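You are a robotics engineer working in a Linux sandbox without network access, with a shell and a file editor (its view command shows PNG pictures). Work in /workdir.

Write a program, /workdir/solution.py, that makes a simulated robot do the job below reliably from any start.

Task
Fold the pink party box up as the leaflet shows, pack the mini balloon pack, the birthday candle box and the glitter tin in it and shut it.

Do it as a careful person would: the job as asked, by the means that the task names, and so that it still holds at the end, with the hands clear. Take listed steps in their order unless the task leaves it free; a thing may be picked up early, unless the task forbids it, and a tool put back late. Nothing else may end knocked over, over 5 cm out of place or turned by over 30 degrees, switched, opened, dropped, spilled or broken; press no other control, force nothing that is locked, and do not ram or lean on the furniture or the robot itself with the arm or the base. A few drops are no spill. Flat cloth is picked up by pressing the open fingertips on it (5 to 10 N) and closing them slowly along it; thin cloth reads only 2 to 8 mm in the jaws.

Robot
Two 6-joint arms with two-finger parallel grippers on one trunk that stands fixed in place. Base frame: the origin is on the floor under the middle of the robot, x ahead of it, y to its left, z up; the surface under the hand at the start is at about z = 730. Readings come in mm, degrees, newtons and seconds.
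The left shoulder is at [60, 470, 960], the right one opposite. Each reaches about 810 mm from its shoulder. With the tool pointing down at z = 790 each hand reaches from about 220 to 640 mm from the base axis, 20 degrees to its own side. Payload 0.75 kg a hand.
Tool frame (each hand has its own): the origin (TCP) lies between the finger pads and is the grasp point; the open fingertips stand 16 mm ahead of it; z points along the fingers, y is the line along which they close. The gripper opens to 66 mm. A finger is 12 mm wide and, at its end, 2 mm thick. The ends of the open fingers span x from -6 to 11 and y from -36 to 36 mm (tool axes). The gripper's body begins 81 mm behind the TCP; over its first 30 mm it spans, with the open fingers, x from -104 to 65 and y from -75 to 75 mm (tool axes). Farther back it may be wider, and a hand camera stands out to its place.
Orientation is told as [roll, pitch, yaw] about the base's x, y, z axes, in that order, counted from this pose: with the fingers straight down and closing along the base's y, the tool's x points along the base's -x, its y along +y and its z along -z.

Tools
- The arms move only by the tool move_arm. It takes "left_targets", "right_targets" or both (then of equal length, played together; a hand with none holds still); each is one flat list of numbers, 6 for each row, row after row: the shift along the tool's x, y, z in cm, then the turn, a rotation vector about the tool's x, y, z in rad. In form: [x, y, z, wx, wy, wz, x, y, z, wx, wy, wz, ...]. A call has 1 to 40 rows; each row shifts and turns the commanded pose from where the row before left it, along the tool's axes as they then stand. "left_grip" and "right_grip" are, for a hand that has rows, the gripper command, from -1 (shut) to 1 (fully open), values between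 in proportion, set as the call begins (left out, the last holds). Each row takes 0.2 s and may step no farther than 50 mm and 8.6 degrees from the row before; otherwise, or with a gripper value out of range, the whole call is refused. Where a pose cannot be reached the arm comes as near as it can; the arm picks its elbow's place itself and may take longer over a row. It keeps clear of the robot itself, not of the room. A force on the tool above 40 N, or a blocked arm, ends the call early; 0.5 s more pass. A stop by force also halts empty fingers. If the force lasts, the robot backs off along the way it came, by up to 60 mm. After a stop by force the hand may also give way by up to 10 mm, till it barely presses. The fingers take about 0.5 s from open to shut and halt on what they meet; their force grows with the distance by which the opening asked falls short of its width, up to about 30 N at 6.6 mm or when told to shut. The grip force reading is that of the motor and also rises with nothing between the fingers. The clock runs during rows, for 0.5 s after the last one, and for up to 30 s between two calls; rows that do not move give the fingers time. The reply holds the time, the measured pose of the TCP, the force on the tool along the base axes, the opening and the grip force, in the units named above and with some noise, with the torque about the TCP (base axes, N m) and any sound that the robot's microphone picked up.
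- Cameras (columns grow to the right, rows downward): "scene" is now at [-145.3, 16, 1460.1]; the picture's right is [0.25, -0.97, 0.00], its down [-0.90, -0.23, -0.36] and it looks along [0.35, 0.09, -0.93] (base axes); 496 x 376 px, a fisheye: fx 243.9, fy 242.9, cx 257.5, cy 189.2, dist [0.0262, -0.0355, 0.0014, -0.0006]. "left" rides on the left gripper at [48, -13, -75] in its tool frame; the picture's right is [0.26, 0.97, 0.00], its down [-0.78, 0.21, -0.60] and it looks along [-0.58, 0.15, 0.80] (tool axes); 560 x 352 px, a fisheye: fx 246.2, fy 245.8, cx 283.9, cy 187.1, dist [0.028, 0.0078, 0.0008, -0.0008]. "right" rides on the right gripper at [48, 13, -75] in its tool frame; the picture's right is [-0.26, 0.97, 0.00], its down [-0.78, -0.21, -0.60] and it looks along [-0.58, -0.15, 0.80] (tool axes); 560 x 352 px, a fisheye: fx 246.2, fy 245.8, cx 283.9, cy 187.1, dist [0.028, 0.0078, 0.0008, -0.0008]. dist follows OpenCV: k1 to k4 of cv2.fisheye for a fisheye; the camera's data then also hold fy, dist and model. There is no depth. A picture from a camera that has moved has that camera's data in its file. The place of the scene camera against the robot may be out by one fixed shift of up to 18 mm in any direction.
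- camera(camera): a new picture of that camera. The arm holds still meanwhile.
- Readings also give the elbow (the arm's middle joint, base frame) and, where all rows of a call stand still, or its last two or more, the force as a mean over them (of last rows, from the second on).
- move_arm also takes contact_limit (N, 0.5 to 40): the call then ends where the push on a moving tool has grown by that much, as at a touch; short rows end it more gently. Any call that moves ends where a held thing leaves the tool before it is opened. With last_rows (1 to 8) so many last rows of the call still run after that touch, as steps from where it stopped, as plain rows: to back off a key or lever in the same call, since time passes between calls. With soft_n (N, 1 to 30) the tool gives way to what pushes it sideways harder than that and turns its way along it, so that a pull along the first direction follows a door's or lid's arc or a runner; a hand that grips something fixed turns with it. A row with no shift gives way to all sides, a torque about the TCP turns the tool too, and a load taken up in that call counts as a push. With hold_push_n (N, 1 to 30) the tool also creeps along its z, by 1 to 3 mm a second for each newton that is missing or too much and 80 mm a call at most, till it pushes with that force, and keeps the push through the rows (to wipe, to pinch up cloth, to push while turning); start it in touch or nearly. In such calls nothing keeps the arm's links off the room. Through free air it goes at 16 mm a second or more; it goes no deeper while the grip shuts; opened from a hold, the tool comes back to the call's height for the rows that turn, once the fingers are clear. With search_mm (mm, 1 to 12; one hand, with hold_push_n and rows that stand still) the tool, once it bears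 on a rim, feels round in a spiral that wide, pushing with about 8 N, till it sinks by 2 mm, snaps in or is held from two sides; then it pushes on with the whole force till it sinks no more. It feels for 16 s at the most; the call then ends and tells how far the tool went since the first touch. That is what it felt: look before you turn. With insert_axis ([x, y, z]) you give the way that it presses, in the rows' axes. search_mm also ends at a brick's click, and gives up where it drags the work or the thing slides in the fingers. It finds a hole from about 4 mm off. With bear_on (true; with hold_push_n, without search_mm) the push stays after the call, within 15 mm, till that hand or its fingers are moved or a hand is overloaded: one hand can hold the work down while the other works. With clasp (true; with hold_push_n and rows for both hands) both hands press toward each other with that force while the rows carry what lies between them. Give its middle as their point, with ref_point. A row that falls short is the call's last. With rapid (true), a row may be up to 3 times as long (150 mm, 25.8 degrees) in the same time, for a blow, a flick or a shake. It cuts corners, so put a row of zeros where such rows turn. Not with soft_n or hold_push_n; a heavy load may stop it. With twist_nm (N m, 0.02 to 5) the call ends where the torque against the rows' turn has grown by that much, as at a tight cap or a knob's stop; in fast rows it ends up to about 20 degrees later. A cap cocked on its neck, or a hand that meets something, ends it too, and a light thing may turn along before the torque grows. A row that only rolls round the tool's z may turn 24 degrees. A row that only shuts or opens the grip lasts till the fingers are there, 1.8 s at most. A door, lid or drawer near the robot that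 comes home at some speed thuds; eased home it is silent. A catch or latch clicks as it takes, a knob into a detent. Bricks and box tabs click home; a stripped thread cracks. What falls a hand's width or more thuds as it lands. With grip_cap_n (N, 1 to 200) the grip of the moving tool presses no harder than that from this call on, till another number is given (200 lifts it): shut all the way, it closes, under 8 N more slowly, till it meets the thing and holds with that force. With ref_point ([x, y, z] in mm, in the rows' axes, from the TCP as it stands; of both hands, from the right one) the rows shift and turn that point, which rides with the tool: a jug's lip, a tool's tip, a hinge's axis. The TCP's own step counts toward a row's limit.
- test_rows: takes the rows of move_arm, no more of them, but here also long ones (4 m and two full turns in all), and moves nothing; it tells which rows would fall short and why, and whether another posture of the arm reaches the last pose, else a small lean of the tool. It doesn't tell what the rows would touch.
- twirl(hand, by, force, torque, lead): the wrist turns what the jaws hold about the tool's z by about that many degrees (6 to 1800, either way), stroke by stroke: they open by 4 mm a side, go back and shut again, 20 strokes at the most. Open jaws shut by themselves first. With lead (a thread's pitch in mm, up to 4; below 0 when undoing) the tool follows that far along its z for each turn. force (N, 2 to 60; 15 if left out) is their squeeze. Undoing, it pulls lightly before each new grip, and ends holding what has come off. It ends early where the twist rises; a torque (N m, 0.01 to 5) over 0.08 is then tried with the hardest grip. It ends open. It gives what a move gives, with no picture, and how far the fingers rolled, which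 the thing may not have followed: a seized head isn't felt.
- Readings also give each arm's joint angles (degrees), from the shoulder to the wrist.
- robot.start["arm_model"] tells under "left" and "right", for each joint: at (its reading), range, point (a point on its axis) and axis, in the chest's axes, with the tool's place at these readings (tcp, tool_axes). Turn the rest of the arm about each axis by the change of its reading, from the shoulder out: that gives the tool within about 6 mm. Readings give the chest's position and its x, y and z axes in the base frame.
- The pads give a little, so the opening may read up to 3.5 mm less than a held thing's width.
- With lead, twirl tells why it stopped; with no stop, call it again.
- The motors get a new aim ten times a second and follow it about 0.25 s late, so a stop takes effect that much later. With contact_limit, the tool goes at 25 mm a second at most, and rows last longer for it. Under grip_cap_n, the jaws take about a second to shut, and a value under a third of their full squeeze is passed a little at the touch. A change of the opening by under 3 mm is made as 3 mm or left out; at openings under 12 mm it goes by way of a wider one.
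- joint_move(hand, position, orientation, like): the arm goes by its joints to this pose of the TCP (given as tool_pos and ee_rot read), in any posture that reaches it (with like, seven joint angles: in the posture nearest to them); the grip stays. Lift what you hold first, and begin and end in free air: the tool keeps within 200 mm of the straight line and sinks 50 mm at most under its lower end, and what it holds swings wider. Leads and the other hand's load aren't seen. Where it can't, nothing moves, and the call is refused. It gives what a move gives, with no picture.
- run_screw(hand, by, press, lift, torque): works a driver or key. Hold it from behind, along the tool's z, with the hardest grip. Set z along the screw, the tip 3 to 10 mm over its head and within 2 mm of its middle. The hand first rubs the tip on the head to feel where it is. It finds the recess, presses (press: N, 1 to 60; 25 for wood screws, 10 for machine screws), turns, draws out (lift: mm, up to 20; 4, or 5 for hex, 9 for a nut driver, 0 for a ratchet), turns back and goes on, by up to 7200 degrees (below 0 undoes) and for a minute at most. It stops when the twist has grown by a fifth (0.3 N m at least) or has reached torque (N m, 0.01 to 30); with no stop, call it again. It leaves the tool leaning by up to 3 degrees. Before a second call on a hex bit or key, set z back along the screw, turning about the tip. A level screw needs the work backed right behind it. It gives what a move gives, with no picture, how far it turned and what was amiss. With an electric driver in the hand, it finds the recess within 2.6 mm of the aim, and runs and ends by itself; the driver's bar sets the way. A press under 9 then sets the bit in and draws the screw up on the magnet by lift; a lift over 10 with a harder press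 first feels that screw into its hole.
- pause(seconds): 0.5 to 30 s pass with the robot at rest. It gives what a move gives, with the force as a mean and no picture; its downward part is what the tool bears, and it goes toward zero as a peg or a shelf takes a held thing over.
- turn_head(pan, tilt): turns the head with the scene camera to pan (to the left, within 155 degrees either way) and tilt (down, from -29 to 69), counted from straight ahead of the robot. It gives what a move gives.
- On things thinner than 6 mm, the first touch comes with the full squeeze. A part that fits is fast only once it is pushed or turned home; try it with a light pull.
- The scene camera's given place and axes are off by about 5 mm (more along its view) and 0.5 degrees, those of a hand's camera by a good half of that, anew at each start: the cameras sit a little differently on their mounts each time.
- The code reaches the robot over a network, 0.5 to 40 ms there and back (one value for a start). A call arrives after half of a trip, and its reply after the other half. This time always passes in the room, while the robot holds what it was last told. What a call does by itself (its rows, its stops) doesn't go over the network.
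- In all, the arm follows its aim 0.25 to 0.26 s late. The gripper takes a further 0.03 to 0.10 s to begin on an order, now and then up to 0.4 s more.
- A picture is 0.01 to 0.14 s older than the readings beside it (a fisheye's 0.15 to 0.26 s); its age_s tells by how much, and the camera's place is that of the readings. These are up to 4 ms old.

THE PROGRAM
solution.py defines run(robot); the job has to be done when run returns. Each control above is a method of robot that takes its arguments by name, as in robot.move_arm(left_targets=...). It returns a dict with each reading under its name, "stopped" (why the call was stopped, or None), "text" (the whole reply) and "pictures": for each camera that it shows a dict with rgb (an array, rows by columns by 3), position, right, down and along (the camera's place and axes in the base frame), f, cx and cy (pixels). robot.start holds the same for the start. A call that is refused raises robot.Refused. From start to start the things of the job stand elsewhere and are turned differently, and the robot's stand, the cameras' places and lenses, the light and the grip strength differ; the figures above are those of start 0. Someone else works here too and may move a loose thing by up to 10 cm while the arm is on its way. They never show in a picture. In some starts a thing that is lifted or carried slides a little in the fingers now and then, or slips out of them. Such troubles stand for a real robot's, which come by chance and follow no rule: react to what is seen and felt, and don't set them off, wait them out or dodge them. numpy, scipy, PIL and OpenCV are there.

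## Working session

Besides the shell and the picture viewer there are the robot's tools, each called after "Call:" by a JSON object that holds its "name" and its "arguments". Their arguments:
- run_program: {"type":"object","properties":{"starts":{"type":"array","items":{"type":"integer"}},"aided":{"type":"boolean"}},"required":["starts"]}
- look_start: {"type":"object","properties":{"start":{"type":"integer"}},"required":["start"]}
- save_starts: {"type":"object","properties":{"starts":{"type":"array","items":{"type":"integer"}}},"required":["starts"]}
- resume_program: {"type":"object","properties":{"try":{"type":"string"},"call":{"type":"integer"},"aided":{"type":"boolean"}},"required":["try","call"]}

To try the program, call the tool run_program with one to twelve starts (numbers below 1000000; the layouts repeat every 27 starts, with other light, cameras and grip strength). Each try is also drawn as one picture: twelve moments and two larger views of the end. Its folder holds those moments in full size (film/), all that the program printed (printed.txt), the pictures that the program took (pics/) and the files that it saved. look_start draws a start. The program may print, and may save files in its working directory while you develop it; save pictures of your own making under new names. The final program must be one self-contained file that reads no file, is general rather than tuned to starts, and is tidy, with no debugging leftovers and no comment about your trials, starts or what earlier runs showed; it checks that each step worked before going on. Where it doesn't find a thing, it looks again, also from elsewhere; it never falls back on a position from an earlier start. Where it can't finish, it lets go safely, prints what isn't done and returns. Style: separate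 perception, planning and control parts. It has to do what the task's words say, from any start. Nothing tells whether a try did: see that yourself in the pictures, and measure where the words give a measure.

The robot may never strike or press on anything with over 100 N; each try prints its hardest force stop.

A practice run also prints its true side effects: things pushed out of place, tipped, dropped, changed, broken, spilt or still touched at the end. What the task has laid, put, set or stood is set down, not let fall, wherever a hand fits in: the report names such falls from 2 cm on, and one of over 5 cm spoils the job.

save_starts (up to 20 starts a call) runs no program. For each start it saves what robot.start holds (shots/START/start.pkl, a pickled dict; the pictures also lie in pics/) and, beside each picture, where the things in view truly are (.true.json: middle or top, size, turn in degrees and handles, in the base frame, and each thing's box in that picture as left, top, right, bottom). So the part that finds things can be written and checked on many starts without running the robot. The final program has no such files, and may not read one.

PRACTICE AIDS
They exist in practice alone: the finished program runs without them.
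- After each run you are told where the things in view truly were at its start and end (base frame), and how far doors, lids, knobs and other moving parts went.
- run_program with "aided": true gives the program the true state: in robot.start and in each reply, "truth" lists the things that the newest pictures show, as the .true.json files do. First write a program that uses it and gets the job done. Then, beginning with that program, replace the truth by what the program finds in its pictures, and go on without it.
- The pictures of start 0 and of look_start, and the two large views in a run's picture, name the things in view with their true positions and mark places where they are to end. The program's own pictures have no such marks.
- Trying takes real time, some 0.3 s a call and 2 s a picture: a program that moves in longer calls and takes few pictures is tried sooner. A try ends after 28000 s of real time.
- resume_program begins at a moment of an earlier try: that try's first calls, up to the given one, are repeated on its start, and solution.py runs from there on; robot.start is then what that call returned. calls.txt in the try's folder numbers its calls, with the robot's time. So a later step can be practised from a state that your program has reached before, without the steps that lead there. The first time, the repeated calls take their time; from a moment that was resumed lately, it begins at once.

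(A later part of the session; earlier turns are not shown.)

```bash
cd /workdir && sed -n 328,385p src/steps.py; cat src/control.py
```

```text
        self.approach(arm, lambda box: backed(start(box), 60), 40)
        box = self.box
        self.move(arm, [start(box), side_grip(box, side, *first)], speed=70)
        self.pinch(arm)
        shift = slide * box.frame[:3, 1]
        way = [pose(t * shift) @ side_grip(box, side, *(np.array(first) + t * np.subtract(last, first)))
               for t in np.linspace(0, 1, 10)[1:]]
        self.move(arm, way, speed=60, partner=pose(shift) @ self.other(arm).goal if slide else None)
        box = self.box = Box(*(box.place + shift), box.angles)
        self.wait(SETTING_TIME / 2)
        self.move(arm, [side_grip(box, side, 62, 32), side_grip(box, side, 48, 36)], speed=60)
        self.let_go(arm, 30, 45)
        self.box = box.folded({names[1]: 38})
        self.look(arm, expected={names[0]: 42})
        self.check_fold(names[0], 20)

    def hold_ridge(self, side, lean=18):
        """That side's hand holds the box down by its finished wall."""
        arm = self.arm_at(side)
        self.approach(arm, lambda box: backed(ridge_hold(box, side, lean), 50), 50)
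        self.press(arm, ridge_hold(self.box, side, lean), 16)

    def draw_ears(self, side):
        """Two fingers bear on the ears' top edges and draw them together, which holds both long walls upright."""
        arm, gap = self.arm_at(side), ear_draw(self.box, side, 0)[1]
        self.approach(arm, lambda box: raised(backed(ear_draw(box, side, 0)[0], 50), 30), gap)
        stance, gap = ear_draw(self.box, side, 0)
        self.move(arm, [raised(stance, 14)], gap=gap)
        self.press(arm, stance, 6)
        for part in (0.33, 0.67, 1):
            stance, gap = ear_draw(self.box, side, part)
            arm.push = -(6 + 6 * part) * Z
            self.move(arm, [stance])
            self.grip(arm, gap, still=1)
        self.box = self.box.folded({"front wall": 88, "back wall": 88})
        self.look(self.other(arm))
        self.ease_front_wall(arm, gap)

    def ease_front_wall(self, arm, gap):
        """The front finger lets its ear go back if the wall leans inwards, where it would bar the inner wall's way."""
        for _ in range(2):
            lean = self.box.angles["front wall"] - 90
            if lean < 0.5:
                return
            slack = 3 + min(lean, 3)
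            gap += slack
            self.move(arm, [pose(-slack / 2 * self.box.frame[:3, 0]) @ arm.goal], gap=gap, still=2)
            self.look(self.other(arm))

    def roll_side(self, side):
        """Pushes the flap over the ears and squeezes it till its tab locks. Ends with open jaws astride the wall."""
        arm, names, box = self.arm_at(side), side_creases(side), self.box
        sweep = flap_sweep(box, side, OPENING)
        self.move(arm, sweep[:2], gap=OPENING)
        self.move(arm, sweep[2:] + [roll_push(box, side, (89, 94, 20), 42, OPENING)], speed=60)
        if (arm.hand - arm.goal)[2, 3] > 9:
            raise Trouble(f"the {names[2]} does not give way")
        for fold in (128, 141, 152):
from plan import *

# ---------------------------------------------------------------------------
# Control. A hand's pose is that of the point between the ends of its fingers.
# ---------------------------------------------------------------------------

TIP = pose([2.5, 0, 16])
OPENING = 66.0
SAG = np.array([0.15, 0.152, 0.135, 0.85, 0.85, 0.85])
DEAD_BAND = np.array([0.27, 0.0, 0.48, 0.18, 0.16, 0.38])
DEAD_BAND_BY_LOAD = np.array([0.0, 0.093, 0.0, 0.0, 0.0, 0.0])
PUSH_GAIN = 1.3
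ROW_TIME = 0.2
ROW_LIMIT = (48.0, 8.4)
JOINT_STEP = 10.0
NOTHING = np.empty((0, 3))


def camera_mount(side):
    m = 1 if side == "left" else -1
    axes = np.array([[0.2560 * m, 0.9667, 0], [-0.7757, 0.2054 * m, -0.5968], [-0.5769, 0.1528 * m, 0.8024]])
    return pose([48, -13 * m, -75], Rotation.from_matrix(axes.T).as_matrix())


class Head:
    """Carries the scene camera. Its errors are a shift and a turn."""

    doubt = np.array([12.0] * 3 + [0.6] * 3)
    closeness = 0.3

    def __init__(self):
        self.errors = np.zeros(6)

    def camera_at(self, told, errors=None):
        e = self.errors if errors is None else errors
        return told @ pose(e[:3], from_rotvec(e[3:]))


class Arm:
    """One arm: its calibration, its state and the rows that drive it."""

    doubt = np.array([0.7, 0.7, 0.7, 2.0, 2.0, 3.0, 6.0, 6.0, 4.0, 3.0, 3.0, 3.0, 0.35, 0.35, 0.35])
    closeness = 1.0

    def __init__(self, start, side):
        self.side = side
        self.chain = Chain(start, side)
        self.mount = camera_mount(side)
        self.errors = np.zeros(15)
        self.joints = self.chain.home.copy()
        self.carried = NOTHING
        self.read(start)
        self.resync()

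    def hand_at(self, q, errors=None):
        """True hand pose for joint readings. Errors: joint zeros, shoulder shift, camera shift and turn."""
        e = self.errors if errors is None else errors
        return pose(e[6:9]) @ self.chain.forward(q + e[:6]) @ TIP

    def camera_at(self, q, errors=None):
        e = self.errors if errors is None else errors
        mount = pose(e[9:12], from_rotvec(e[12:15])) @ pose(rotation=self.mount[:3, :3])
        return self.hand_at(q, e) @ inverse(TIP) @ pose(self.mount[:3, 3]) @ mount

    def joints_for(self, hand, seed=None):
        """Joint readings for a hand pose, next to the seed if one is given; None if out of reach."""
        tool = pose(-self.errors[6:9]) @ hand @ inverse(TIP)
        q = self.chain.posture(tool) if seed is None else self.chain.solve(tool, seed + self.errors[:6])
        if q is None or not self.chain.within(q - self.errors[:6]):
            return None
        return q - self.errors[:6]

    def reach(self, hand, seed=None):
        """Joint readings for a hand pose that the arm has to reach."""
        q = self.joints_for(hand, seed)
        if q is None:
            raise Trouble(f"the {self.side} arm does not reach {np.round(hand[:3, 3])}")
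        return q

    @property
    def hand(self):
        return self.hand_at(self.joints)

    @property
    def goal(self):
        return self.hand_at(self.aim)

    def read(self, reply):
        s = self.side
        self.reading = pose(reply[s + "_tool_pos"], from_rpy(reply[s + "_ee_rot"]))
        rough = np.array(reply[s + "_joint angles"], float)[JOINTS]
        fine = self.chain.solve(self.reading, rough)
        self.joints = rough if fine is None or np.abs(fine - rough).max() > 1 else fine
        self.gap = reply[s + "_finger_gap"]
        self.bearing = reply[s + "_contact_force"][2]

    def resync(self):
        """The robot has set its command so that the arm stays; how exactly is not known."""
        self.command = self.chain.forward(self.joints - SAG * self.chain.load(self.joints))
        self.command_known = False
        self.aim = self.joints.copy()
        self.lead = np.zeros(6)
        self.trim = np.zeros(6)
        self.push, self.push_point = np.zeros(3), np.zeros(3)

    def rest_on(self, finger):
        """Takes the pose that the hand has got to as its aim, bearing on one fingertip. Returns pose and tip."""
        self.aim, self.trim[:] = self.joints.copy(), 0
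        self.push_point = np.array([1.2, finger * self.gap / 2, 0])
        return self.hand, apply(self.hand, self.push_point)

    def command_for(self, q):
        """The commanded pose that takes the joints on to q, given their sag and their friction."""
        self.lead = np.clip(self.lead + (q - self.aim) / 0.15, -1, 1)
        self.aim = q
        weight, load = self.chain.load(q), self.chain.load(q, -PUSH_GAIN * self.push, apply(TIP, self.push_point))
        if self.push[2] < -4:
            self.lead[1] = np.sign(weight - load)[1]
        band = DEAD_BAND + DEAD_BAND_BY_LOAD * np.abs(weight)
        return self.chain.forward(q + self.trim - SAG * load + band * self.lead)

    def row_to(self, command):
        step = inverse(self.command) @ command
        self.command = command
        return [*(step[:3, 3] / 10), *np.radians(to_rotvec(step[:3, :3]))]


class Body:
    """Both arms, moved by hand poses in the base frame."""

    def __init__(self, robot):
        self.robot = robot
        self.left, self.right = Arm(robot.start, "left"), Arm(robot.start, "right")
        self.heard = ""
        self.box = None

    def take(self, reply):
        self.left.read(reply)
        self.right.read(reply)
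        self.heard += str(reply.get("heard", ""))
        return reply

    def call(self, control, **arguments):
        """Runs one of the robot's controls and takes in its readings."""
        try:
            return self.take(control(**arguments))
        except self.robot.Refused as refusal:
            self.left.resync()
            self.right.resync()
            raise Trouble(str(refusal)) from None

    def wake(self, arm):
        """Makes the commanded pose known; the hand has to be in free air."""
        q = arm.joints
        command = arm.chain.forward(q - SAG * arm.chain.load(q))
        self.call(self.robot.joint_move, hand=arm.side, position=command[:3, 3].tolist(),
                  orientation=to_rpy(command[:3, :3]).tolist())
        arm.resync()
        arm.command, arm.command_known, arm.aim = command, True, q

    def other(self, arm):
        return self.right if arm is self.left else self.left

    def play(self, arm, path, gap=None, still=0, partner=None, **options):
        """Runs through joint positions while the other hand goes to `partner`."""
        paths, other = {arm: list(path)}, self.other(arm)
        if partner is not None:
            shares = np.linspace(0, 1, len(path) + 1)[1:]
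            paths[other] = [other.reach(blend(other.goal, partner, share), other.aim) for share in shares]
        rows = {mover: [] for mover in paths}
        for i in range(len(path) + still):
            ends = {mover: (mover.command, mover.command_for(qs[min(i, len(qs) - 1)])) for mover, qs in paths.items()}
            parts = 1 + int(max((np.array(gap_between(*pair)) / ROW_LIMIT).max() for pair in ends.values()))
            for mover, pair in ends.items():
                rows[mover] += [mover.row_to(blend(*pair, (part + 1) / parts)) for part in range(parts)]
        order = dict(options)
        if gap is not None:
            order[arm.side + "_grip"] = float(np.clip(2 * gap / OPENING - 1, -1, 1))
        for first in range(0, len(rows[arm]), 40):
            for mover in rows:
                order[mover.side + "_targets"] = np.ravel(rows[mover][first:first + 40]).tolist()
            reply = self.call(self.robot.move_arm, **order)
            if not reply["stopped"] and "out of reach" not in reply["text"]:
                continue
            kept = other.aim, other.push
            arm.resync()
            other.resync()
            if len(arm.carried) or "left the tool" not in (reply["stopped"] or ""):
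                raise Trouble((reply["stopped"] or f"the {arm.side} arm fell short").split(";")[0])
            if partner is None and kept[1].any():
                other.push = kept[1]
                self.play(other, [kept[0]])
            reached = np.abs(np.array(path) - arm.joints).max(1).argmin()
            return self.play(arm, path[reached:], gap, still, partner, **options)

    @staticmethod
    def line(arm, *poses, speed=110, spin=30):
        """Joint positions along straight lines through the poses."""
        path, here = [arm.aim], arm.goal
        for target in poses:
            distance, angle = gap_between(here, target)
            rows = max(1, int(np.ceil(max(distance / speed, angle / spin) / ROW_TIME)))
            while True:
                part = [path[-1]]
                for row in range(1, rows + 1):
                    part.append(arm.reach(blend(here, target, row / rows), part[-1]))
                if np.abs(np.diff(part, axis=0)).max() < JOINT_STEP or rows > 60:
                    break
                rows += 1 + rows // 2
            path += part[1:]
            here = target
        return path[1:]

    def move(self, arm, poses, speed=110, spin=30, **options):
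        self.play(arm, self.line(arm, *poses, speed=speed, spin=spin), **options)

    def swing(self, arm, target, gap=None, **options):
        """To a pose by the joints, round what stands in the way."""
        if not arm.command_known:
            with suppress(Trouble):
                self.wake(arm)
        path = [arm.aim]
        for stop in free_way(arm, self.other(arm), self.box, arm.reach(target), max(arm.gap, gap or 0)):
            probe = [arm.chain.forward(q) for q in np.linspace(path[-1], stop, 11)]
            distance, angle = 10 * np.max([gap_between(a, b) for a, b in zip(probe, probe[1:])], axis=0)
            rows = int(np.ceil(max(distance / 35, angle / 6.8, np.abs(stop - path[-1]).max() / 8, 1)))
            path += list(np.linspace(path[-1], stop, rows + 1)[1:])
        arm.trim[:] = 0
        self.play(arm, path[1:], gap=gap, **options)

    def grip(self, arm, gap, still=2, **options):
        self.play(arm, [arm.aim], gap=gap, still=still, **options)

    def glide(self, arm, target, **options):
        """Comes down to a pose exactly: no joint turns back on the last stretch, and the error is taken up."""
        end = arm.reach(target, arm.aim)
        near = arm.reach(raised(target, 9), end)
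        step = np.where(near < end, -1, 1) * np.maximum(np.abs(near - end), 0.4)
        self.play(arm, self.line(arm, arm.hand_at(end + 2.5 * step)) + [end + 1.7 * step, end + step], **options)
        arm.trim += np.clip(arm.aim - arm.joints, -1, 1)
        self.play(arm, [end + step / 2, end], **options)

    def lower(self, arm, target, **options):
        """Comes straight down to a pose, and takes up what the arm stays too high."""
        self.move(arm, [target], **options)
        short = (arm.hand - target)[2, 3]
        if short > 9:
            raise Trouble(f"something is in the way of the {arm.side} hand")
        if short > 2:
            self.move(arm, [raised(target, 1 - min(short, 7))], **options)

    def press(self, arm, contact, force):
        """Comes down on a surface and bears on it."""
        self.glide(arm, contact)
        arm.push, arm.push_point = -min(force, 12) * Z, np.zeros(3)
        self.play(arm, [arm.aim])
        arm.push = -force * Z
        self.move(arm, [raised(contact, (arm.hand - contact)[2, 3])])

    def let_up(self, arm, poses, **options):
        """Stops pushing and moves on."""
        arm.push = np.zeros(3)
        self.move(arm, poses, **options)

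    def wait(self, seconds):
        self.call(self.robot.pause, seconds=seconds)

    def arm_at(self, side):
        return self.left if side == LEFT else self.right

    def let_go(self, arm, gap=44, distance=70):
        here = arm.goal
        self.let_up(arm, [here, here, backed(here, distance)], gap=gap, grip_cap_n=200)

    def release(self, arm):
        """Takes away a hand that bears on something."""
        self.let_up(arm, [backed(arm.hand, 12), backed(arm.hand, 90)])

    def park(self, arm, **options):
        self.swing(arm, hand_pose(PARKING[arm.side], -Z, -X), **options)
```

```bash
cd /workdir && cat src/plan.py src/room.py; sed -n 1,93p src/box.py
```

```text
from room import *

# ---------------------------------------------------------------------------
# Planning: hand poses for the moves that fold the box
# ---------------------------------------------------------------------------


PARKING = {"left": (330, 400, 1010), "right": (330, -150, 1000)}


def hand_pose(point, pointing, camera):
    """The fingers point along `pointing`; the small camera is on the side of `camera`."""
    z = unit(pointing)
    y = unit(np.cross(z, camera))
    return pose(point, np.column_stack([np.cross(y, z), y, z]))


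def slant(side, outward, ahead=0.0):
    """Downward; the wrist stands out to one side of the box and towards its lid by these angles."""
    return -unit([np.tan(np.radians(ahead)), side * np.tan(np.radians(outward)), 1])


def pitched(x, angle, height=0.0):
    """The blank raised, with its lid end turned up about the line across it at x."""
    return pose(height * Z) @ hinge([x, 0, 0], Y, -angle)


def drag_stance(box):
    """Both fingertips on the blank's floor, at the end of it where the hand has more room."""
    return max((box.frame @ hand_pose([x, 0, CARD + 1], -Z, -X) for x in (35, -30)),
               key=lambda hand: min(40, room_left(apply(hand, PALM))))


def lever_stance(box):
    """One fingertip inside the front wall's crease, the other beyond its edge: pose, the first one's inset, span.

    A flat wall is taken at its thumb notch, which leaves the jaws more room."""
    panel, angle = PANELS["front wall"], np.radians(box.angles["front wall"])
    length, aside = (47.0, -1.2) if angle < 0.15 else (panel.length, 30.0)
    reach, height = length * np.cos(angle), length * np.sin(angle)
    inset = np.clip(61 - reach, 6, 16)
    pivot = panel.crease - panel.out * inset + aside * Y + CARD / 2 * Z
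    hand = box.frame @ pose(pivot, turn(panel.axis, -2.65)) @ hand_pose(panel.out * 65.3 / 2, -Z, Y)
    return hand, inset, inset + reach - 0.09 * height


def wall_grip(box, angle):
    """The front wall pinched from its edge, as it stands at that angle."""
    return box.folded({"front wall": angle}).frames()["front wall"] @ hand_pose([-72.5, 30, CARD / 2], X, Y)


def flap_grip(box, side, y):
    """A flat side flap pinched from its end, with the fingertips that far from the box's middle."""
    return box.frames()[SIDE_NAME[side] + " outer wall"] @ hand_pose([-5, side * y, CARD / 2], -side * Y, -X)


def flap_lowered(place, height, roll, bend):
    """The right hand holds the blank by its flap; the blank's left end is rolled down, and the flap bent up."""
    tilt = pose(height * Z) @ hinge([0, -83.3, 0], X, -roll)
    return flap_grip(Box(*place, {"right outer wall": bend}, tilt), RIGHT, 132)


def back_grip(box):
    """The back wall pinched from its left upper corner."""
    return box.frames()["back wall"] @ hand_pose([96.5, 71, CARD / 2], turn(Z, -41) @ -Y, X)


def hold_down(box, side):
    """Both fingertips on a flat outer wall."""
    return box.frame @ hand_pose([0, side * 118, CARD + 1], slant(side, 22), side * Y)


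# The hand's slant (outward, ahead) and its turn about itself at the start, the middle and the end of an ear's way.
EAR_STANCE = {
    (LEFT, "back"): ((39, 41, 41), (5, -13, -20), (113, 158, 142)),
    (LEFT, "front"): ((32, 26, 26), (1, 2, 4), (82, 56, 50)),
    (RIGHT, "back"): ((29, 31, 30), (-1, -15, -20), (104, 133, 135)),
    (RIGHT, "front"): ((17, 18, 32), (-7, -9, 8), (76, 38, 26)),
}
EAR_GAP = {"back": 36.0, "front": 26.0}


def ear_push(box, side, end, angle, away=0.0):
    """The ear stands between the fingers, and the outer one's tip pushes it near its lower edge."""
    name, sign = f"{SIDE_NAME[side]} {end} ear", 1 if end == "back" else -1
    outward, ahead, spin = (np.interp(angle, [0, 72, 144], knots) for knots in EAR_STANCE[side, end])
    wall = np.interp(angle, [0, 100], [box.angles[end + " wall"], 90])
    axes, ear = box.frame[:3, :3], box.folded({name: angle, end + " wall": wall}).frames()[name]
    reach = np.interp(angle, [0, 80, 144], [37, 31, 38])
    tip = hand_pose(apply(ear, [sign * 65.5, side * (80 + reach), 0]),
                    axes @ slant(side, outward, ahead), axes @ turn(Z, side * spin) @ X)
    finger = np.array([1, sign * side, 1])
    depth = apply(inverse(ear) @ tip, FINGER[FINGER[:, 2] == 0] * finger)[:, 2].max()
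    return pose(-(depth + away) * ear[:3, 2]) @ tip @ pose([0, -finger[1] * EAR_GAP[end] / 2, 0])


def side_wall(box, side, outer, top, inner):
    """The inner wall's frame with the three creases of that side at these angles."""
    name = SIDE_NAME[side]
    angles = {name + " outer wall": outer, name + " wall top": top, name + " inner wall": inner}
    return box.folded(angles).frames()[name + " inner wall"]


def side_grip(box, side, outer, top):
    """The inner wall pinched from its edge."""
    return side_wall(box, side, outer, top, 0) @ hand_pose([-14, side * 177, CARD / 2], -side * Y, X)


def astride(box, side, tip, gap, lean):
    """The jaws close across a side of the box; `tip` is the end of the finger that is nearer to the box's middle."""
    hand = hand_pose((0, 0, 0), box.frame[:3, :3] @ slant(side, lean), box.frame[:3, 0])
    return pose(tip + gap / 2 * hand[:3, 1] * np.sign(hand[:3, 1] @ box.frame[:3, 1] * side)) @ hand


def flap_sweep(box, side, gap):
    """The inner finger comes down outside a raised side flap and, well below its edge, pushes it over the ears."""
    edge = apply(inverse(box.frame) @ box.frames()[SIDE_NAME[side] + " inner wall"], [0, side * 199, 0])
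    out, low = max(side * edge[1], 130) + 24, np.clip(edge[2] - 18, 45, 63)
    stations = ((out, edge[2] + 30), (out, low), (out - 40, low), (75, 63), (44, 63))
    return [astride(box, side, apply(box.frame, [-14, side * y, z]), gap, 0) for y, z in stations]


def roll_push(box, side, angles, reach, gap, lean=0.0):
    """The inner finger bears with its tip on the inner wall, that far from its crease."""
    return astride(box, side, apply(side_wall(box, side, *angles), [-14, side * (145 + reach), -1]), gap, lean)


def flap_watch(box, side):
    """The hand stands over a side flap that is to be rolled."""
    return box.frame @ hand_pose([-14, side * 150, 130], -Z, X)


def wall_squeeze(box, side, height, gap, lean):
    """The jaws astride a side wall, the outer fingertip against it at that height."""
    return astride(box, side, apply(box.frame, [-14, side * 84.8, height]), -gap, lean)


def ridge_hold(box, side, lean=18):
    """Both fingertips on top of a finished side wall."""
    return box.frame @ hand_pose([-10, side * 80, 60], slant(side, lean), side * Y)


def ear_draw(box, side, part):
    """The fingers lie across the top edges of both ears and have drawn them that part of the way: pose and gap."""
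    name = SIDE_NAME[side]
    goal = {"front wall": 91, "back wall": 94.5, name + " front ear": 104, name + " back ear": 104}
    frames = box.folded({crease: (1 - part) * box.angles[crease] + part * goal[crease] for crease in goal}).frames()
    a, b = (apply(frames[f"{name} {end} ear"], [sign * 95.5, side * 116.6, CARD / 2])
            for end, sign in (("front", -1), ("back", 1)))
    hand = hand_pose((a + b) / 2, box.frame[:3, :3] @ slant(side, 48), side * box.frame[:3, 1])
    return hand @ pose([-8, 0, 9]), np.linalg.norm(a - b) - 8


def wall_pinch(box, side):
    """A finished side wall between the jaws."""
    return box.frame @ hand_pose([-24, side * 80, 30], -Z, X)


def goods_grip(frame, pitch):
    """A thing taken by its long sides. Its frame lies under its middle, with x along its length."""
    return frame @ hand_pose([-1, 0, 5.5], slant(LEFT, 0, -pitch), X)


def lid_flap(name, side):
    """For a flap of the lid: the way along its crease to the end where the hand is, and a point on that crease."""
    if name == "tuck flap":
        return side * Y, PANELS[name].crease + side * 48 * Y
    return X, PANELS[name].crease + 174 * X


def corner_grip(box, name, side, angle, slope=30, camera=1):
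    """A flap of the lid pinched from its corner."""
    along, point = lid_flap(name, side)
    out, a = PANELS[name].out, np.radians(slope)
    grip = hand_pose(point + 28 * out, -along * np.cos(a) - out * np.sin(a), camera * out)
    return box.folded({name: angle}).frames()[name] @ grip


def crimp_grip(box, name, side, angle, gap, slope=62, camera=1):
    """The jaws astride a crease of the lid: one finger behind the lid, the other with its tip on the flap."""
    along, point = lid_flap(name, side)
    out, a, frames = PANELS[name].out, np.radians(slope), box.folded({name: angle}).frames()
    tip = apply(inverse(frames["lid"]) @ frames[name], point - 20 * along + 34 * out - 3.5 * Z)
    return frames["lid"] @ hand_pose(tip - gap / 2 * Z, -along * np.cos(a) - out * np.sin(a), -camera * along)


TUCKED = 121.0


def lid_span(box, lid, tuck):
    """Where one fingertip bears on the lid and the other on the tuck flap."""
    frames = box.folded({"lid": lid, "tuck flap": tuck}).frames()
    return apply(frames["lid"], [170, 22, -0.5]), apply(frames["tuck flap"], [232, 22, -0.5])


def lid_hand(box, lid, tuck, gap, finger):
    """The jaws astride the tuck flap's crease, with the back finger (1) on the lid or the front one (-1) on the flap.

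    They stand a little askew, which keeps the wrist off the end of its range."""
    level = unit(np.subtract(*lid_span(box, np.clip(lid, 20, 58), TUCKED)))
    left, tip = box.frame[:3, 1], lid_span(box, lid, tuck)[finger < 0]
    pointing = turn(level, -8) @ np.cross(left, level)
    return hinge(tip, pointing, 5) @ hand_pose(tip - finger * level * gap / 2, pointing, -left)


def viewpoint(target, bearing, tilt, spin, distance):
    """The hand's camera is that far from the target; the fingers lean by `tilt` and point towards `bearing`."""
    axes = turn(turn(Z, bearing) @ -Y, tilt) @ turn(Z, spin) @ FINGERS_DOWN
    return pose(target - axes @ (distance * unit([-0.27, 0, 1]) + [45, 0, -91]), axes)


# Hand poses from which the blank's pictures tell an arm's errors apart best.
CALIBRATION_POSES = {
    "left": [viewpoint([400, 230, TABLE], *stance) for stance in (
        (-30, 20, -90, 200), (-45, 20, -120, 200), (60, 45, 135, 240), (75, 35, -120, 200),
        (-180, 35, -45, 200), (60, 50, 15, 240), (-15, 30, 45, 200), (-75, 40, 150, 200))],
    "right": [viewpoint([370, 150, TABLE], *stance) for stance in (
        (60, 40, -75, 240), (30, 25, 15, 200), (120, 55, -30, 280), (120, 45, 45, 240),
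        (30, 25, -180, 200), (105, 35, -165, 200), (75, 40, 105, 240), (75, 55, -90, 240))],
}
OVERVIEW = {"left": (-50, 25, 50, 330), "right": (60, 25, -60, 330)}
SIDE_VIEW = {"left": (-90, 55, -60, 300), "right": (90, 55, 60, 300)}
SEARCH_POSES = [viewpoint([x, y, TABLE], 45, 10, 0, 300) for x, y in ((310, -130), (450, -180), (450, -30), (330, 60))]


def survey_pose(arm, box, stance):
    """The hand's camera looks at the box, or as near to it as the arm reaches."""
    middle = np.array([340, 110, TABLE + 30])
    target = np.clip(box.frame[:3, 3], middle - [10, 30, 0], middle + [60, 80, 0])
    hands = [viewpoint(point, *stance[arm.side]) for point in np.linspace(target, middle, 5)]
    return next((hand for hand in hands if arm.joints_for(backed(hand, -10)) is not None), hands[-1])


def plan_grasp(arm, name, frame, box, spot):
    """The hand's poses for taking a thing and, in the box's frame, for setting it down on the spot.

    The hand is to keep clear of the box, and the arm is to be as little stretched as may be."""
    card, skin, choices = cKDTree(box_points(box)), hand_points(GOODS[name][1] + 9), []

    def strain(hand, q):
        points = apply(hand, skin)
        room = min(room_left(points[-len(PALM):]), card.query(points)[0].min() + 4)
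        return 3 * max(0, 10 - room) + max(0, 50 - q[2]) + max(0, 42 - q[2])
    for pitch in (18, 22, 26, 30, 34):
        place = goods_grip(pose(spot), pitch)
        end = arm.joints_for(box.frame @ place)
        if end is None:
            continue
        placing = pitch + strain(box.frame @ place, end)
        for spin in np.arange(0, 360, 20) if name == "glitter tin" else (0, 180, -8, 8, 172, 188):
            pick = goods_grip(frame @ pose(rotation=turn(Z, spin)), pitch)
            q = arm.joints_for(pick)
            if q is not None and abs(q[5]) < 166 and arm.joints_for(raised(pick, 80), q) is not None:
                crooked = 0 if name == "glitter tin" else abs(wrap(spin, 180))
                rolling = abs(q[5] - end[5]) + 2 * abs(q[5] - arm.aim[5])
                choices.append((placing + strain(pick, q) + crooked + rolling / 60, pick, place))
    if not choices:
        raise Trouble(f"the {name} is out of reach")
    return min(choices, key=lambda choice: choice[0])[1:]
from kinematics import *
from box import *

# ---------------------------------------------------------------------------
# Planning: room for the arms
# ---------------------------------------------------------------------------


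def lofted(sections, spacing):
    """Points on the skin of a body given by its cross sections (z, x from, x to, y from, y to)."""
    points = []
    for a, b in zip(sections, sections[1:]):
        for z, x0, x1, y0, y1 in np.linspace(a, b, int(abs(a[0] - b[0]) / spacing) + 2):
            xs, ys = (np.linspace(lo, hi, int((hi - lo) / spacing) + 2) for lo, hi in ((x0, x1), (y0, y1)))
            points += [(x, y, z) for x in xs for y in ys if x in (x0, x1) or y in (y0, y1)]
    return np.array(points)


FINGER = lofted([(0, -3.5, 6, 0, 2), (-20, -11, 11, 1.7, 10), (-60, -26, 22, 5, 24), (-88, -31, 25, 6, 28)], 10)
PALM = np.vstack([lofted(part, 14) for part in (
    [(-88, -24, 15, -76, 76), (-116, -24, 15, -76, 76)],
    [(-95, 15, 63, -25, 25), (-118, 15, 63, -25, 25)],
    [(-110, -40, 25, -20, 20), (-160, -40, 25, -25, 25), (-245, -32, 32, -32, 32)],
    [(-113, -105, -75, -24, 24), (-145, -120, -40, -24, 24), (-163, -100, -40, -24, 24)])])


def hand_points(gap):
    finger = FINGER + [0, gap / 2, 0]
    return np.vstack([finger, finger * [1, -1, 1], PALM])


def arm_points(arm, q, gap):
    """Points on the hand, on what it carries and on the forearm."""
    joints = arm.chain.links(q)[1]
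    forearm = np.linspace(joints[4], joints[2], 12)[:, None] + 32 * np.vstack([np.eye(3), -np.eye(3)])
    return np.vstack([apply(arm.hand_at(q), np.vstack([hand_points(gap), arm.carried])), forearm.reshape(-1, 3)])


def box_points(box):
    return np.vstack([apply(frame, PANELS[name].grid) for name, frame in box.frames().items()])


def room_left(points):
    """How far points stay from the table, the robot's own platform, the leaflet, the goods and the shelf."""
    x, y, h = points[:, 0], points[:, 1], points[:, 2] - TABLE

    def outside(*distances):
        return (np.linalg.norm(np.maximum(distances, 0), axis=0) + np.minimum(np.max(distances, axis=0), 0)).min()
    return min(h.min(), outside(x - 177, h - 107), outside(490 + 0.3 * h - x, 350 - y, h - 230),
               outside(y - 8, h - 26), outside(560 - x, y + 330))


def detours(arm, end):
    """Ways to `end` as lists of joint positions, the shorter ones first."""
    def beside(q, shift, back):
        return arm.joints_for(pose(shift) @ backed(arm.hand_at(q), back), q)

    yield [end]
    shifts = [(height * Z, back) for height, back in ((60, 0), (0, 60), (60, 60), (130, 0), (130, 60))]
    shifts += [(70 * Z + 90 * turn(Z, a) @ X, 0) for a in (180, 225, 135, 270, 90)]
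    shifts += [(200 * Z, 0), (70 * Z - 160 * X, 0)]
    for shift, back in shifts:
        first, middle, last = (beside(q, shift, back) for q in np.linspace(arm.aim, end, 3))
        ways = [first, end], [last, end], [beside(arm.aim, shift[2] * Z, back), last, end], [first, middle, end]
        yield from (way for way in ways if all(q is not None for q in way))


def free_way(arm, other, box, end, gap, margin=24.0):
    """Joint positions to pass on the way to `end`: the first way that keeps clear, or else the clearest."""
    things = cKDTree(box_points(box))
    neighbour = cKDTree(arm_points(other, other.aim, other.gap))

    def clearances(q):
        points = arm_points(arm, q, gap)
        return np.array([things.query(points, distance_upper_bound=60)[0].min(), room_left(points) + 4,
                         neighbour.query(points, distance_upper_bound=80)[0].min() - 15])
    ends = [(arm.hand_at(q), clearances(q) - 3) for q in (arm.aim, end)]

    def spare(q):
        """Near the start and the end of the way the arm need not be much clearer than it is there."""
        needs = [clear + 0.15 * gap_between(hand, arm.hand_at(q))[0] for hand, clear in ends]
        return (clearances(q) - np.minimum(np.minimum(*needs), margin)).min()

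    best = -np.inf, [end]
    for way in detours(arm, end):
        least = np.inf
        for a, b in zip([arm.aim] + way, way):
            for q in np.linspace(a, b, int((np.abs(b - a) / [2, 2, 2, 5, 4, 8]).max()) + 3)[1:]:
                if least > best[0]:
                    least = min(least, spare(q))
        if least >= 0:
            return way
        if least > best[0]:
            best = least, way
    if best[0] < 6 - margin:
        raise Trouble(f"the {arm.side} arm has no free way")
    return best[1]


def way_out(arm, other, box):
    """How near the other arm a hand comes as it backs out of the box, and the pose at which it is out."""
    things, neighbour = cKDTree(box_points(box)), cKDTree(arm_points(other, other.joints, other.gap))
    hand, q, nearest = arm.hand, arm.joints, np.inf
    for distance in range(0, 120, 10):
        q = arm.joints_for(backed(arm.hand, distance), q)
        if q is None:
            break
        hand, points = arm.hand_at(q), arm_points(arm, q, arm.gap)
        nearest = min(nearest, neighbour.query(points)[0].min())
        if things.query(points)[0].min() > 25 and hand[2, 3] > TABLE + 50:
            break
    return nearest, hand
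from geom import *

# ---------------------------------------------------------------------------
# The box. Its frame lies on the table under the middle of the floor, with x
# towards the lid. Outlines and creases are those of the flat blank.
# ---------------------------------------------------------------------------

TABLE = 730.0
CARD = 3.0
LEFT, RIGHT = 1, -1
SIDE_NAME = {LEFT: "left", RIGHT: "right"}


class Panel:
    """A piece of card. `crease` is a point of its crease, `out` points from there across the panel."""

    def __init__(self, parent, crease, out, outline):
        self.parent = parent
        self.crease = np.array([*crease, CARD / 2])
        self.out = np.array([*out, 0.0])
        self.axis = np.cross(self.out, Z)
        self.outline = np.array(outline, float)
        self.length = ((self.outline - self.crease[:2]) @ self.out[:2]).max()
        low, high = self.outline.min(0), self.outline.max(0)
        xs, ys = (np.linspace(a, b, int((b - a) / 6) + 2) for a, b in zip(low, high))
        grid = np.array([(x, y, CARD / 2) for x in xs for y in ys])
        self.grid = grid[self.covers(grid, -1.5)]

    def covers(self, points, margin=0.0):
        """Which points of the flat blank's plane lie on this panel."""
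        contour = self.outline.astype(np.float32)
        return np.array([cv2.pointPolygonTest(contour, (float(x), float(y)), True) > margin for x, y in points[:, :2]])


def both_halves(half):
    return half + [(x, -y) for x, y in reversed(half) if y]


def cut_panels():
    panels = {
        "floor": Panel(None, (0, 0), (1, 0), both_halves([(-51.5, 83.3), (51.5, 83.3)])),
        "front wall": Panel("floor", (-51.5, 0), (-1, 0), both_halves(
            [(-98, 0), (-101, 7), (-107.3, 10), (-107.3, 80), (-51.5, 80)])),
        "back wall": Panel("floor", (51.5, 0), (1, 0), both_halves([(51.5, 80), (106.4, 80)])),
        "lid": Panel("back wall", (106.4, 0), (1, 0), both_halves([(106.4, 72), (206.2, 72)])),
        "tuck flap": Panel("lid", (206.2, 0), (1, 0), both_halves(
            [(206.2, 67.7), (235, 67.7), (243, 66), (249.4, 61.8), (253.7, 55.3), (255.2, 47.7)])),
    }
    ear = [(54.5, 80), (54.5, 127.7), (89.5, 127.7), (104.5, 100), (104.5, 80)]
    wing = [(107.5, 72), (112.5, 85), (122.7, 98.5), (135, 108.2), (152, 118.3), (184, 118.3), (199, 72)]
    for m, side in SIDE_NAME.items():
        for name, parent, y, outline in (
                ("front ear", "front wall", 80, [(-x, y) for x, y in ear]),
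                ("back ear", "back wall", 80, ear),
                ("outer wall", "floor", 83.3, [(-53, 83.3), (-53, 138.3), (53, 138.3), (53, 83.3)]),
                ("wall top", side + " outer wall", 138.3, [(-49.3, 138.3), (-49.3, 145), (49.3, 145), (49.3, 138.3)]),
                ("inner wall", side + " wall top", 145, [(-49.3, 145), (-46.3, 197), (46.3, 197), (49.3, 145)]),
                ("lid wing", "lid", 72, wing)):
            panels[f"{side} {name}"] = Panel(parent, (0, m * y), (0, m), [(x, m * y) for x, y in outline])
        panels[side + " wall top"].length += panels[side + " inner wall"].length
    return panels


PANELS = cut_panels()


class Box:
    """Where the box stands and how far each crease is folded."""

    def __init__(self, x, y, yaw, angles=None, tilt=np.eye(4)):
        self.place = np.array([x, y, yaw], float)
        self.tilt = tilt
        self.angles = {name: 0.0 for name in PANELS if name != "floor"}
        self.angles.update(angles or {})

    @property
    def frame(self):
        return pose([*self.place[:2], TABLE], turn(Z, self.place[2])) @ self.tilt

    def folded(self, changes):
        return Box(*self.place, {**self.angles, **changes}, self.tilt)

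    def frames(self):
        """For each panel, the pose that takes points of the flat blank to the room."""
        frames = {"floor": self.frame}
        for name, angle in self.angles.items():
            panel = PANELS[name]
            frames[name] = frames[panel.parent] @ hinge(panel.crease, panel.axis, angle)
        return frames


# The goods in the order of packing: length, width and height.
GOODS = {"balloon pack": (72.0, 56.0, 16.0), "candle box": (68.0, 40.0, 16.0), "glitter tin": (44.0, 44.0, 17.0)}
```

```bash
cd /workdir && sed -n 1,130p src/sight.py; cat dev/traced.py; tail -32 runs/104_start221/calls.txt | cut -c1-220; ls -la --time-style=full-iso runs/103_start210/film.png runs/104_start212/film.png runs/104_start223/film.png runs/104_start212/solution.py
```

```text
from box import *

# ---------------------------------------------------------------------------
# Perception: pictures
# ---------------------------------------------------------------------------


class View:
    """A picture, sorted into pink card, plain background and what is too dark to tell."""

    def __init__(self, picture, carrier, state):
        self.carrier, self.state = carrier, state
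        self.focal = np.array([picture["f"], picture["fy"]])
        self.centre = np.array([picture["cx"], picture["cy"]])
        self.bend = np.r_[picture["dist"][::-1], 1.0]
        self.rgb = cv2.GaussianBlur(picture["rgb"].astype(np.float32), (0, 0), 0.7)
        red, green, blue = self.rgb.transpose(2, 0, 1)
        total = red + green + blue + 30
        self.magenta = (red + blue) / 2 - green
        self.card = (self.magenta > np.maximum(0.036 * total, 9)) & (np.abs(red - blue - 0.1 * total) < 0.14 * total)
        self.ground = (self.magenta < 0.018 * total) & ((total > 330) | (red - blue > 0.09 * total)) & (total > 150)

    def camera(self, errors=None):
        return self.carrier.camera_at(self.state, errors)

    def pixels(self, points):
        """Where points that are given in the camera's axes show."""
        radius = np.hypot(points[..., 0], points[..., 1]) + 1e-9
        angle = np.arctan2(radius, points[..., 2])
        bent = angle * np.polyval(self.bend, np.minimum(angle, 1.35) ** 2)
        return self.centre + self.focal * points[..., :2] * (bent / radius)[..., None]

    def project(self, points):
        return self.pixels(apply(inverse(self.camera()), points))

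    def slopes(self, points, camera):
        """The pixels of points in the room, and how they move with each millimetre along x, y and z."""
        near = self.pixels(apply(inverse(camera), points + np.vstack([np.zeros(3), 0.1 * np.eye(3)])[:, None]))
        return near[0], 10 * (near[1:] - near[0]).transpose(1, 2, 0)

    def from_above(self, centre, reach, step, height):
        """Pixel maps of a level square round a centre: rows run along x, columns along y."""
        ticks = np.arange(-reach, reach + step / 2, step)
        grid = np.stack(np.broadcast_arrays(centre[0] + ticks[:, None], centre[1] + ticks, height), -1)
        return self.project(grid).astype(np.float32)


def sample(image, pixels, smooth=False):
    return cv2.remap(image.astype(np.float32), pixels.astype(np.float32), None,
                     cv2.INTER_LINEAR if smooth else cv2.INTER_NEAREST)


def crossings(pixels, normals, reach, level, inside, outside):
    """How far along each normal the picture passes from inside to outside; NaN where it does not."""
    steps = np.arange(-reach - 4, reach + 4.1, 0.5)
    rays = pixels[:, None] + normals[:, None] * steps[:, None]
    level, inside, outside = sample(level, rays, True), sample(inside, rays), sample(outside, rays)
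    fall = level[:, 6:-10] - level[:, 10:-6]
    valid = inside[:, :-16] * inside[:, 4:-12] * outside[:, 12:-4] * outside[:, 16:]
    rows, best = np.arange(len(pixels)), (fall * valid * np.exp(-(steps[8:-8] / reach) ** 2)).argmax(1)
    around = np.clip(best[:, None] + np.arange(-3, 4), 0, fall.shape[1] - 1)
    weights = np.maximum(fall[rows[:, None], around] - 0.4 * fall[rows, best][:, None], 1e-6)
    found = (weights * steps[8:-8][around]).sum(1) / weights.sum(1)
    return np.where((valid[rows, best] > 0) & (fall[rows, best] > 0) & (np.abs(found) < reach - 0.5), found, np.nan)


# ---------------------------------------------------------------------------
# Perception: the box's model fitted to its outline in the pictures
# ---------------------------------------------------------------------------

NAMES = list(PANELS)
CREASES = NAMES[1:]


def rim(outline, spacing):
    """Points along a closed outline, and the outward normals there."""
    points, normals = [], []
    sense = np.sign(cv2.contourArea(outline.astype(np.float32), True))
    for a, b in zip(outline, np.roll(outline, -1, 0)):
        count = int(np.linalg.norm(b - a) / spacing + 1)
        points += [a + (b - a) * (i + 0.5) / count for i in range(count)]
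        normals += [sense * unit([b[1] - a[1], a[0] - b[0]])] * count
    return np.pad(points, ((0, 0), (0, 1))), np.pad(normals, ((0, 0), (0, 1)))


def carried_by(name):
    return [name] + (carried_by(PANELS[name].parent) if PANELS[name].parent else [])


RIMS = [rim(PANELS[name].outline, 4.0) for name in NAMES]
RIM_PANEL = np.concatenate([[i] * len(points) for i, (points, _) in enumerate(RIMS)])
RIM_POINTS, RIM_NORMALS = (np.vstack(part) for part in zip(*RIMS))
CARRIES = np.array([[crease in carried_by(name) for crease in CREASES] for name in NAMES])


def rim_in_room(box, eye):
    """Rim points on those faces of the panels that are turned to the eye, their normals, and the faces' slant."""
    frames = np.array(list(box.frames().values()))[RIM_PANEL]
    points = np.einsum("nij,nj->ni", frames[:, :3, :3], RIM_POINTS) + frames[:, :3, 3]
    facing = (unit(eye - points) * frames[:, :3, 2]).sum(1)
    points += frames[:, :3, 2] * CARD * (facing > 0)[:, None]
    return points, np.einsum("nij,nj->ni", frames[:, :3, :3], RIM_NORMALS), frames[:, :3, 2], np.abs(facing)


def silhouette(view, pixels):
    mask = np.zeros(view.card.shape, np.uint8)
    for outline in np.split(np.round(16 * pixels).astype(np.int32), np.flatnonzero(np.diff(RIM_PANEL)) + 1):
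        cv2.fillPoly(mask, [outline], 1, shift=4)
    return mask


def shadow(view, box):
    """The pixels that the box would cover."""
    camera = view.camera()
    return silhouette(view, view.pixels(apply(inverse(camera), rim_in_room(box, camera[:3, 3])[0])))


def outline_misfit(view, box, reach):
    """For points of the box's outline: their panel, their place, the slope of the misfit there and the misfit (px)."""
    camera = view.camera()
    points, outward, upward, facing = rim_in_room(box, camera[:3, 3])
    pixels, slopes = view.slopes(points, camera)
    along = unit(np.einsum("nij,nj->ni", slopes, np.cross(upward, outward)))
    normals = along[:, ::-1] * [1, -1]
    normals *= np.sign(np.einsum("ni,nij,nj->n", normals, slopes, outward))[:, None]
    across = pixels[:, None] + normals[:, None] * np.array([-4, -2, 2, 3.5, 5])[:, None]
    covered = sample(silhouette(view, pixels), across)
    keep = np.flatnonzero(covered[:, :2].all(1) & ~covered[:, 2:].any(1) & (facing > 0.08))
    found = crossings(pixels[keep], normals[keep], reach, view.magenta, view.card, view.ground) if len(keep) else keep
    keep, found = keep[np.isfinite(found)], found[np.isfinite(found)]
"""Job with a trace of every call (uses the truth only for printing)"""
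import sys; sys.path[:0]=['/workdir/dev','/workdir/src']
from base import Logged, readlog
from steps import *
import pickle,copy,inspect,time
np.set_printoptions(suppress=True,linewidth=200,precision=1)
def heading(t): return np.degrees(np.arctan2(t[1,0],t[0,0]))
def sh(n): return ''.join(w[0] for w in n.split())+('g' if 'wing' in n else '') if ' ' in n else n
def f(v,p=0): return '['+' '.join('%.*f'%(p,x) for x in v)+']'
SKIP={'take','call','play','move','grip','wait','view','let_up','where','say','look','views','attempt','run','<lambda>','<listcomp>'}
class Traced(Job):
    ARM=('errors','command','command_known','aim','lead','trim','push','push_point')
    def __init__(s,robot,resume=None):
        s.tf=open('trace.txt','w'); s.T={}; s.G={}; s.ang={n:0. for n in CREASES}; s.shown=dict(s.ang); s.now=robot.start.get('t',0); s.true=None; s.states={}; s.mover=None; s.base=0
        super().__init__(Logged(robot)); s.truth(robot.start)
        if resume:
            S=pickle.load(open('/workdir/runs/%s/states.pkl'%resume[0],'rb')); k=resume[1]; d=S[k]; s.base=k
            for a,x in zip((s.left,s.right),d['arms']): a.__dict__.update(x)
            s.head.errors=d['head']; s.box=Box(*d['box'][0],*d['box'][1:]); s.__dict__.update({k:v for k,v in d['job'].items()}); s.ang={**d['ang'],**{n:x['now'] for n,x in s.T.items() if n in PANELS}}
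    @property
    def ncall(s): return s.base+s.robot.n-1
    def keep(s,label):
        s.states[s.ncall]=copy.deepcopy(dict(arms=[{k:getattr(a,k) for k in s.ARM} for a in(s.left,s.right)],head=s.head.errors,box=(s.box.place,s.box.angles,s.box.tilt),ang=s.ang,job={k:getattr(s,k) for k in('first_place','spot')}))
        pickle.dump(s.states,open('states.pkl','wb')); s.say('== %s'%label)
    def say(s,t): s.tf.write('%d %.0fs %s\n'%(s.ncall,s.now,t)); s.tf.flush()
    def where(s):
        out=[]; fr=inspect.currentframe()
        while fr:
            n=fr.f_code.co_name
            if n not in SKIP and '/src/' in fr.f_code.co_filename: out.append(n+(':%d'%fr.f_lineno if fr.f_code.co_filename.endswith('steps.py') and not any(':' in x for x in out) else ''))
            fr=fr.f_back
        k=[i for i,x in enumerate(out) if ':' in x]
        return '<'.join(out[max(0,k[0]-1):k[0]+2] if k else out[:1])
    def truth(s,o):
        if 'truth' not in o: return
        t=o['truth']; t=t['things'] if isinstance(t,dict) else t
        s.G.update({x['name']:x for x in t}); s.T={x['name'].replace('pink party ','').replace('box ',''):x for x in t}
        s.ang.update({n:x['now'] for n,x in s.T.items() if n in PANELS})
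        if 'box' not in s.T: return
        b=s.T['box']; p=np.array(b['centre'][:2]+[b['yaw']+90],float); N=[n for n in s.T if n in PANELS]
        def mk(x): return Box(*x[:3],s.ang,pose(x[3]*Z,from_rotvec([*x[4:],0])))
        def res(x):
            F=mk(x).frames(); r=[apply(F['floor'],CARD/2*Z)-b['centre']]
            for n in N:
                d=apply(F[n],PANELS[n].crease)-s.T[n]['pivot']; ax=F[n][:3,:3]@PANELS[n].axis; r+=[d-ax*(d@ax),30*np.cross(ax,s.T[n]['axis'])]
            return np.concatenate(r+[.01*x[3:]])
        s.true=mk(least_squares(res,np.r_[p,b['centre'][2]-731,0,0],max_nfev=8).x)
    def take(s,o):
        super().take(o); s.truth(o); s.now=o.get('t',s.now); a=s.mover; t=s.where()
        if a:
            B=(s.true or s.box).frame; t+=' %s %s e%s g%.1f F%s'%(a.side[0],f((inverse(B)@a.hand)[:3,3]),f(B[:3,:3].T@(a.hand-a.goal)[:3,3]),a.gap,f(B[:3,:3].T@np.array(o.get(a.side+'_mean force',o[a.side+'_contact_force']),float)))
        ch=[n for n in CREASES if abs(s.ang[n]-s.shown[n])>2.5]; t+=' '+' '.join('%s=%.0f'%(sh(n),s.ang[n]) for n in ch); s.shown.update({n:s.ang[n] for n in ch})
        if s.true:
            p=np.r_[s.true.frame[:2,3],heading(s.true.frame),s.true.frame[2,3]-TABLE]
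            if np.abs(p-getattr(s,'shownp',0)).max()>2.5: t+=' box'+f(p); s.shownp=p
        if o.get('stopped'): t+=' STOP '+o['stopped'][:80]
        if o.get('heard'): t+=' HEARD '+str(o['heard'])
        if 'out of reach' in o.get('text',''): t+=' OUT '+[v for k,v in o.items() if 'out of reach' in k][0][:110]
        if a or ch or not t.startswith(('calib','approach')): s.say(t)
        return o
    def play(s,a,*x,**k):
        s.mover=a
        try: return super().play(a,*x,**k)
        finally: s.mover=None
    def view(s,arm=None):
        v=super().view(arm); s.truth(s.robot.last); s.robot.note('view',cam=arm.side if arm else 'scene',state=v.state,errors=v.carrier.errors.copy()); return v
    def look(s,*arms,expected=(),lifted=False):
        s.robot.note('look',box=(s.box.place,s.box.angles,s.box.tilt),expected=dict(expected),lifted=lifted); pre=s.box
        try: super().look(*arms,expected=expected,lifted=lifted)
        finally:
            s.robot.note('seen',box=(s.box.place,s.box.angles,s.box.tilt),true=s.true and (s.true.place,s.true.angles,s.true.tilt))
            def d(a,b): e=inverse(b.frame)@a.frame; return f(e[:3,3],1)+f(to_rotvec(e[:3,:3]),1)
            s.say('LOOK '+s.where()+' moved'+d(s.box,pre)+(' err'+d(s.box,s.true) if s.true else '')+' '+' '.join('%s=%.0f'%(sh(n),s.box.angles[n])+('(%.0f)'%s.ang[n] if n in s.T else '') for n in CREASES if n in expected or (n in s.T and abs(s.box.angles[n]-s.ang[n])>4)))
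    def locate(s,name,*a,**k):
        F=super().locate(name,*a,**k); t=[x for n,x in s.G.items() if n.endswith(name)]; s.robot.note('locate',good=name,frame=F)
        s.say('LOCATE %s %s'%(name,None if F is None else f([*F[:3,3],heading(F)],1)+(' true%s'%f(t[0]['centre'][:2]+[t[0]['foot_top_z'][0],t[0]['yaw']+90]) if t else ''))); return F
    def calibrate(s):
        super().calibrate(); s.say('CAL %s %s %s box%s true%s'%(f(s.left.errors,1),f(s.right.errors,1),f(s.head.errors,1),f(s.box.place,1),s.true and f(s.true.place,1)))
    def survey(s,creases):
        super().survey(creases); s.say('SURVEY %s true%s '%(f(s.box.place),s.true and f(s.true.place))+' '.join('%s=%.0f(%.0f)'%(sh(n),s.box.angles[n],s.ang[n]) for n in creases))
    def clear_hands(s):
        e=sys.exc_info()[1]; s.say('CLEAR %s'%e); super().clear_hands()
for name in 'get_ready raise_long_walls drag_blank lever_front_wall raise_front_wall hand_over crease_left_flap take_back_wall crease_right_flap raise_back_wall fold_ears hold fold_ear close_left_side close_right_side raise_side draw_ears roll_side pack fold_lid_flaps fold_wing shut_lid'.split():
    def wrapit(name):
        def g(s,*a,**k): s.keep(name+str(list(a) or '')); return getattr(Job,name)(s,*a,**k)
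        return g
    setattr(Traced,name,wrapit(name))
SKIP.add('g')
488 770.8 s move_arm
489 770.8 s camera
490 771.8 s pause
491 771.8 s camera
492 780.6 s move_arm
493 781.5 s move_arm
494 781.5 s camera
495 782.6 s pause
496 782.6 s camera
497 784.2 s move_arm
498 788.6 s move_arm
499 789.8 s move_arm
500 790.5 s move_arm
501 791.7 s move_arm
502 793.0 s move_arm
503 794.1 s move_arm
504 795.2 s move_arm
505 803.7 s pause
506 806.4 s move_arm
507 807.9 s move_arm
508 815.2 s move_arm
509 815.3 s camera
510 816.3 s pause
511 816.3 s camera
512 817.3 s pause
513 817.3 s camera
514 818.2 s move_arm
515 819.4 s move_arm
516 820.1 s move_arm
517 821.4 s move_arm
518 825.9 s move_arm
519 830.3 s move_arm
-rw-r--r-- 1 agent agent 1353977 1970-01-01 00:00:00.000000000 +0000 runs/103_start210/film.png
-rw-r--r-- 1 agent agent 1365431 1970-01-01 00:00:00.000000000 +0000 runs/104_start212/film.png
-rw-r--r-- 1 agent agent   94316 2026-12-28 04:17:33.402364889 +0000 runs/104_start212/solution.py
-rw-r--r-- 1 agent agent 1387931 1970-01-01 00:00:00.000000000 +0000 runs/104_start223/film.png
```

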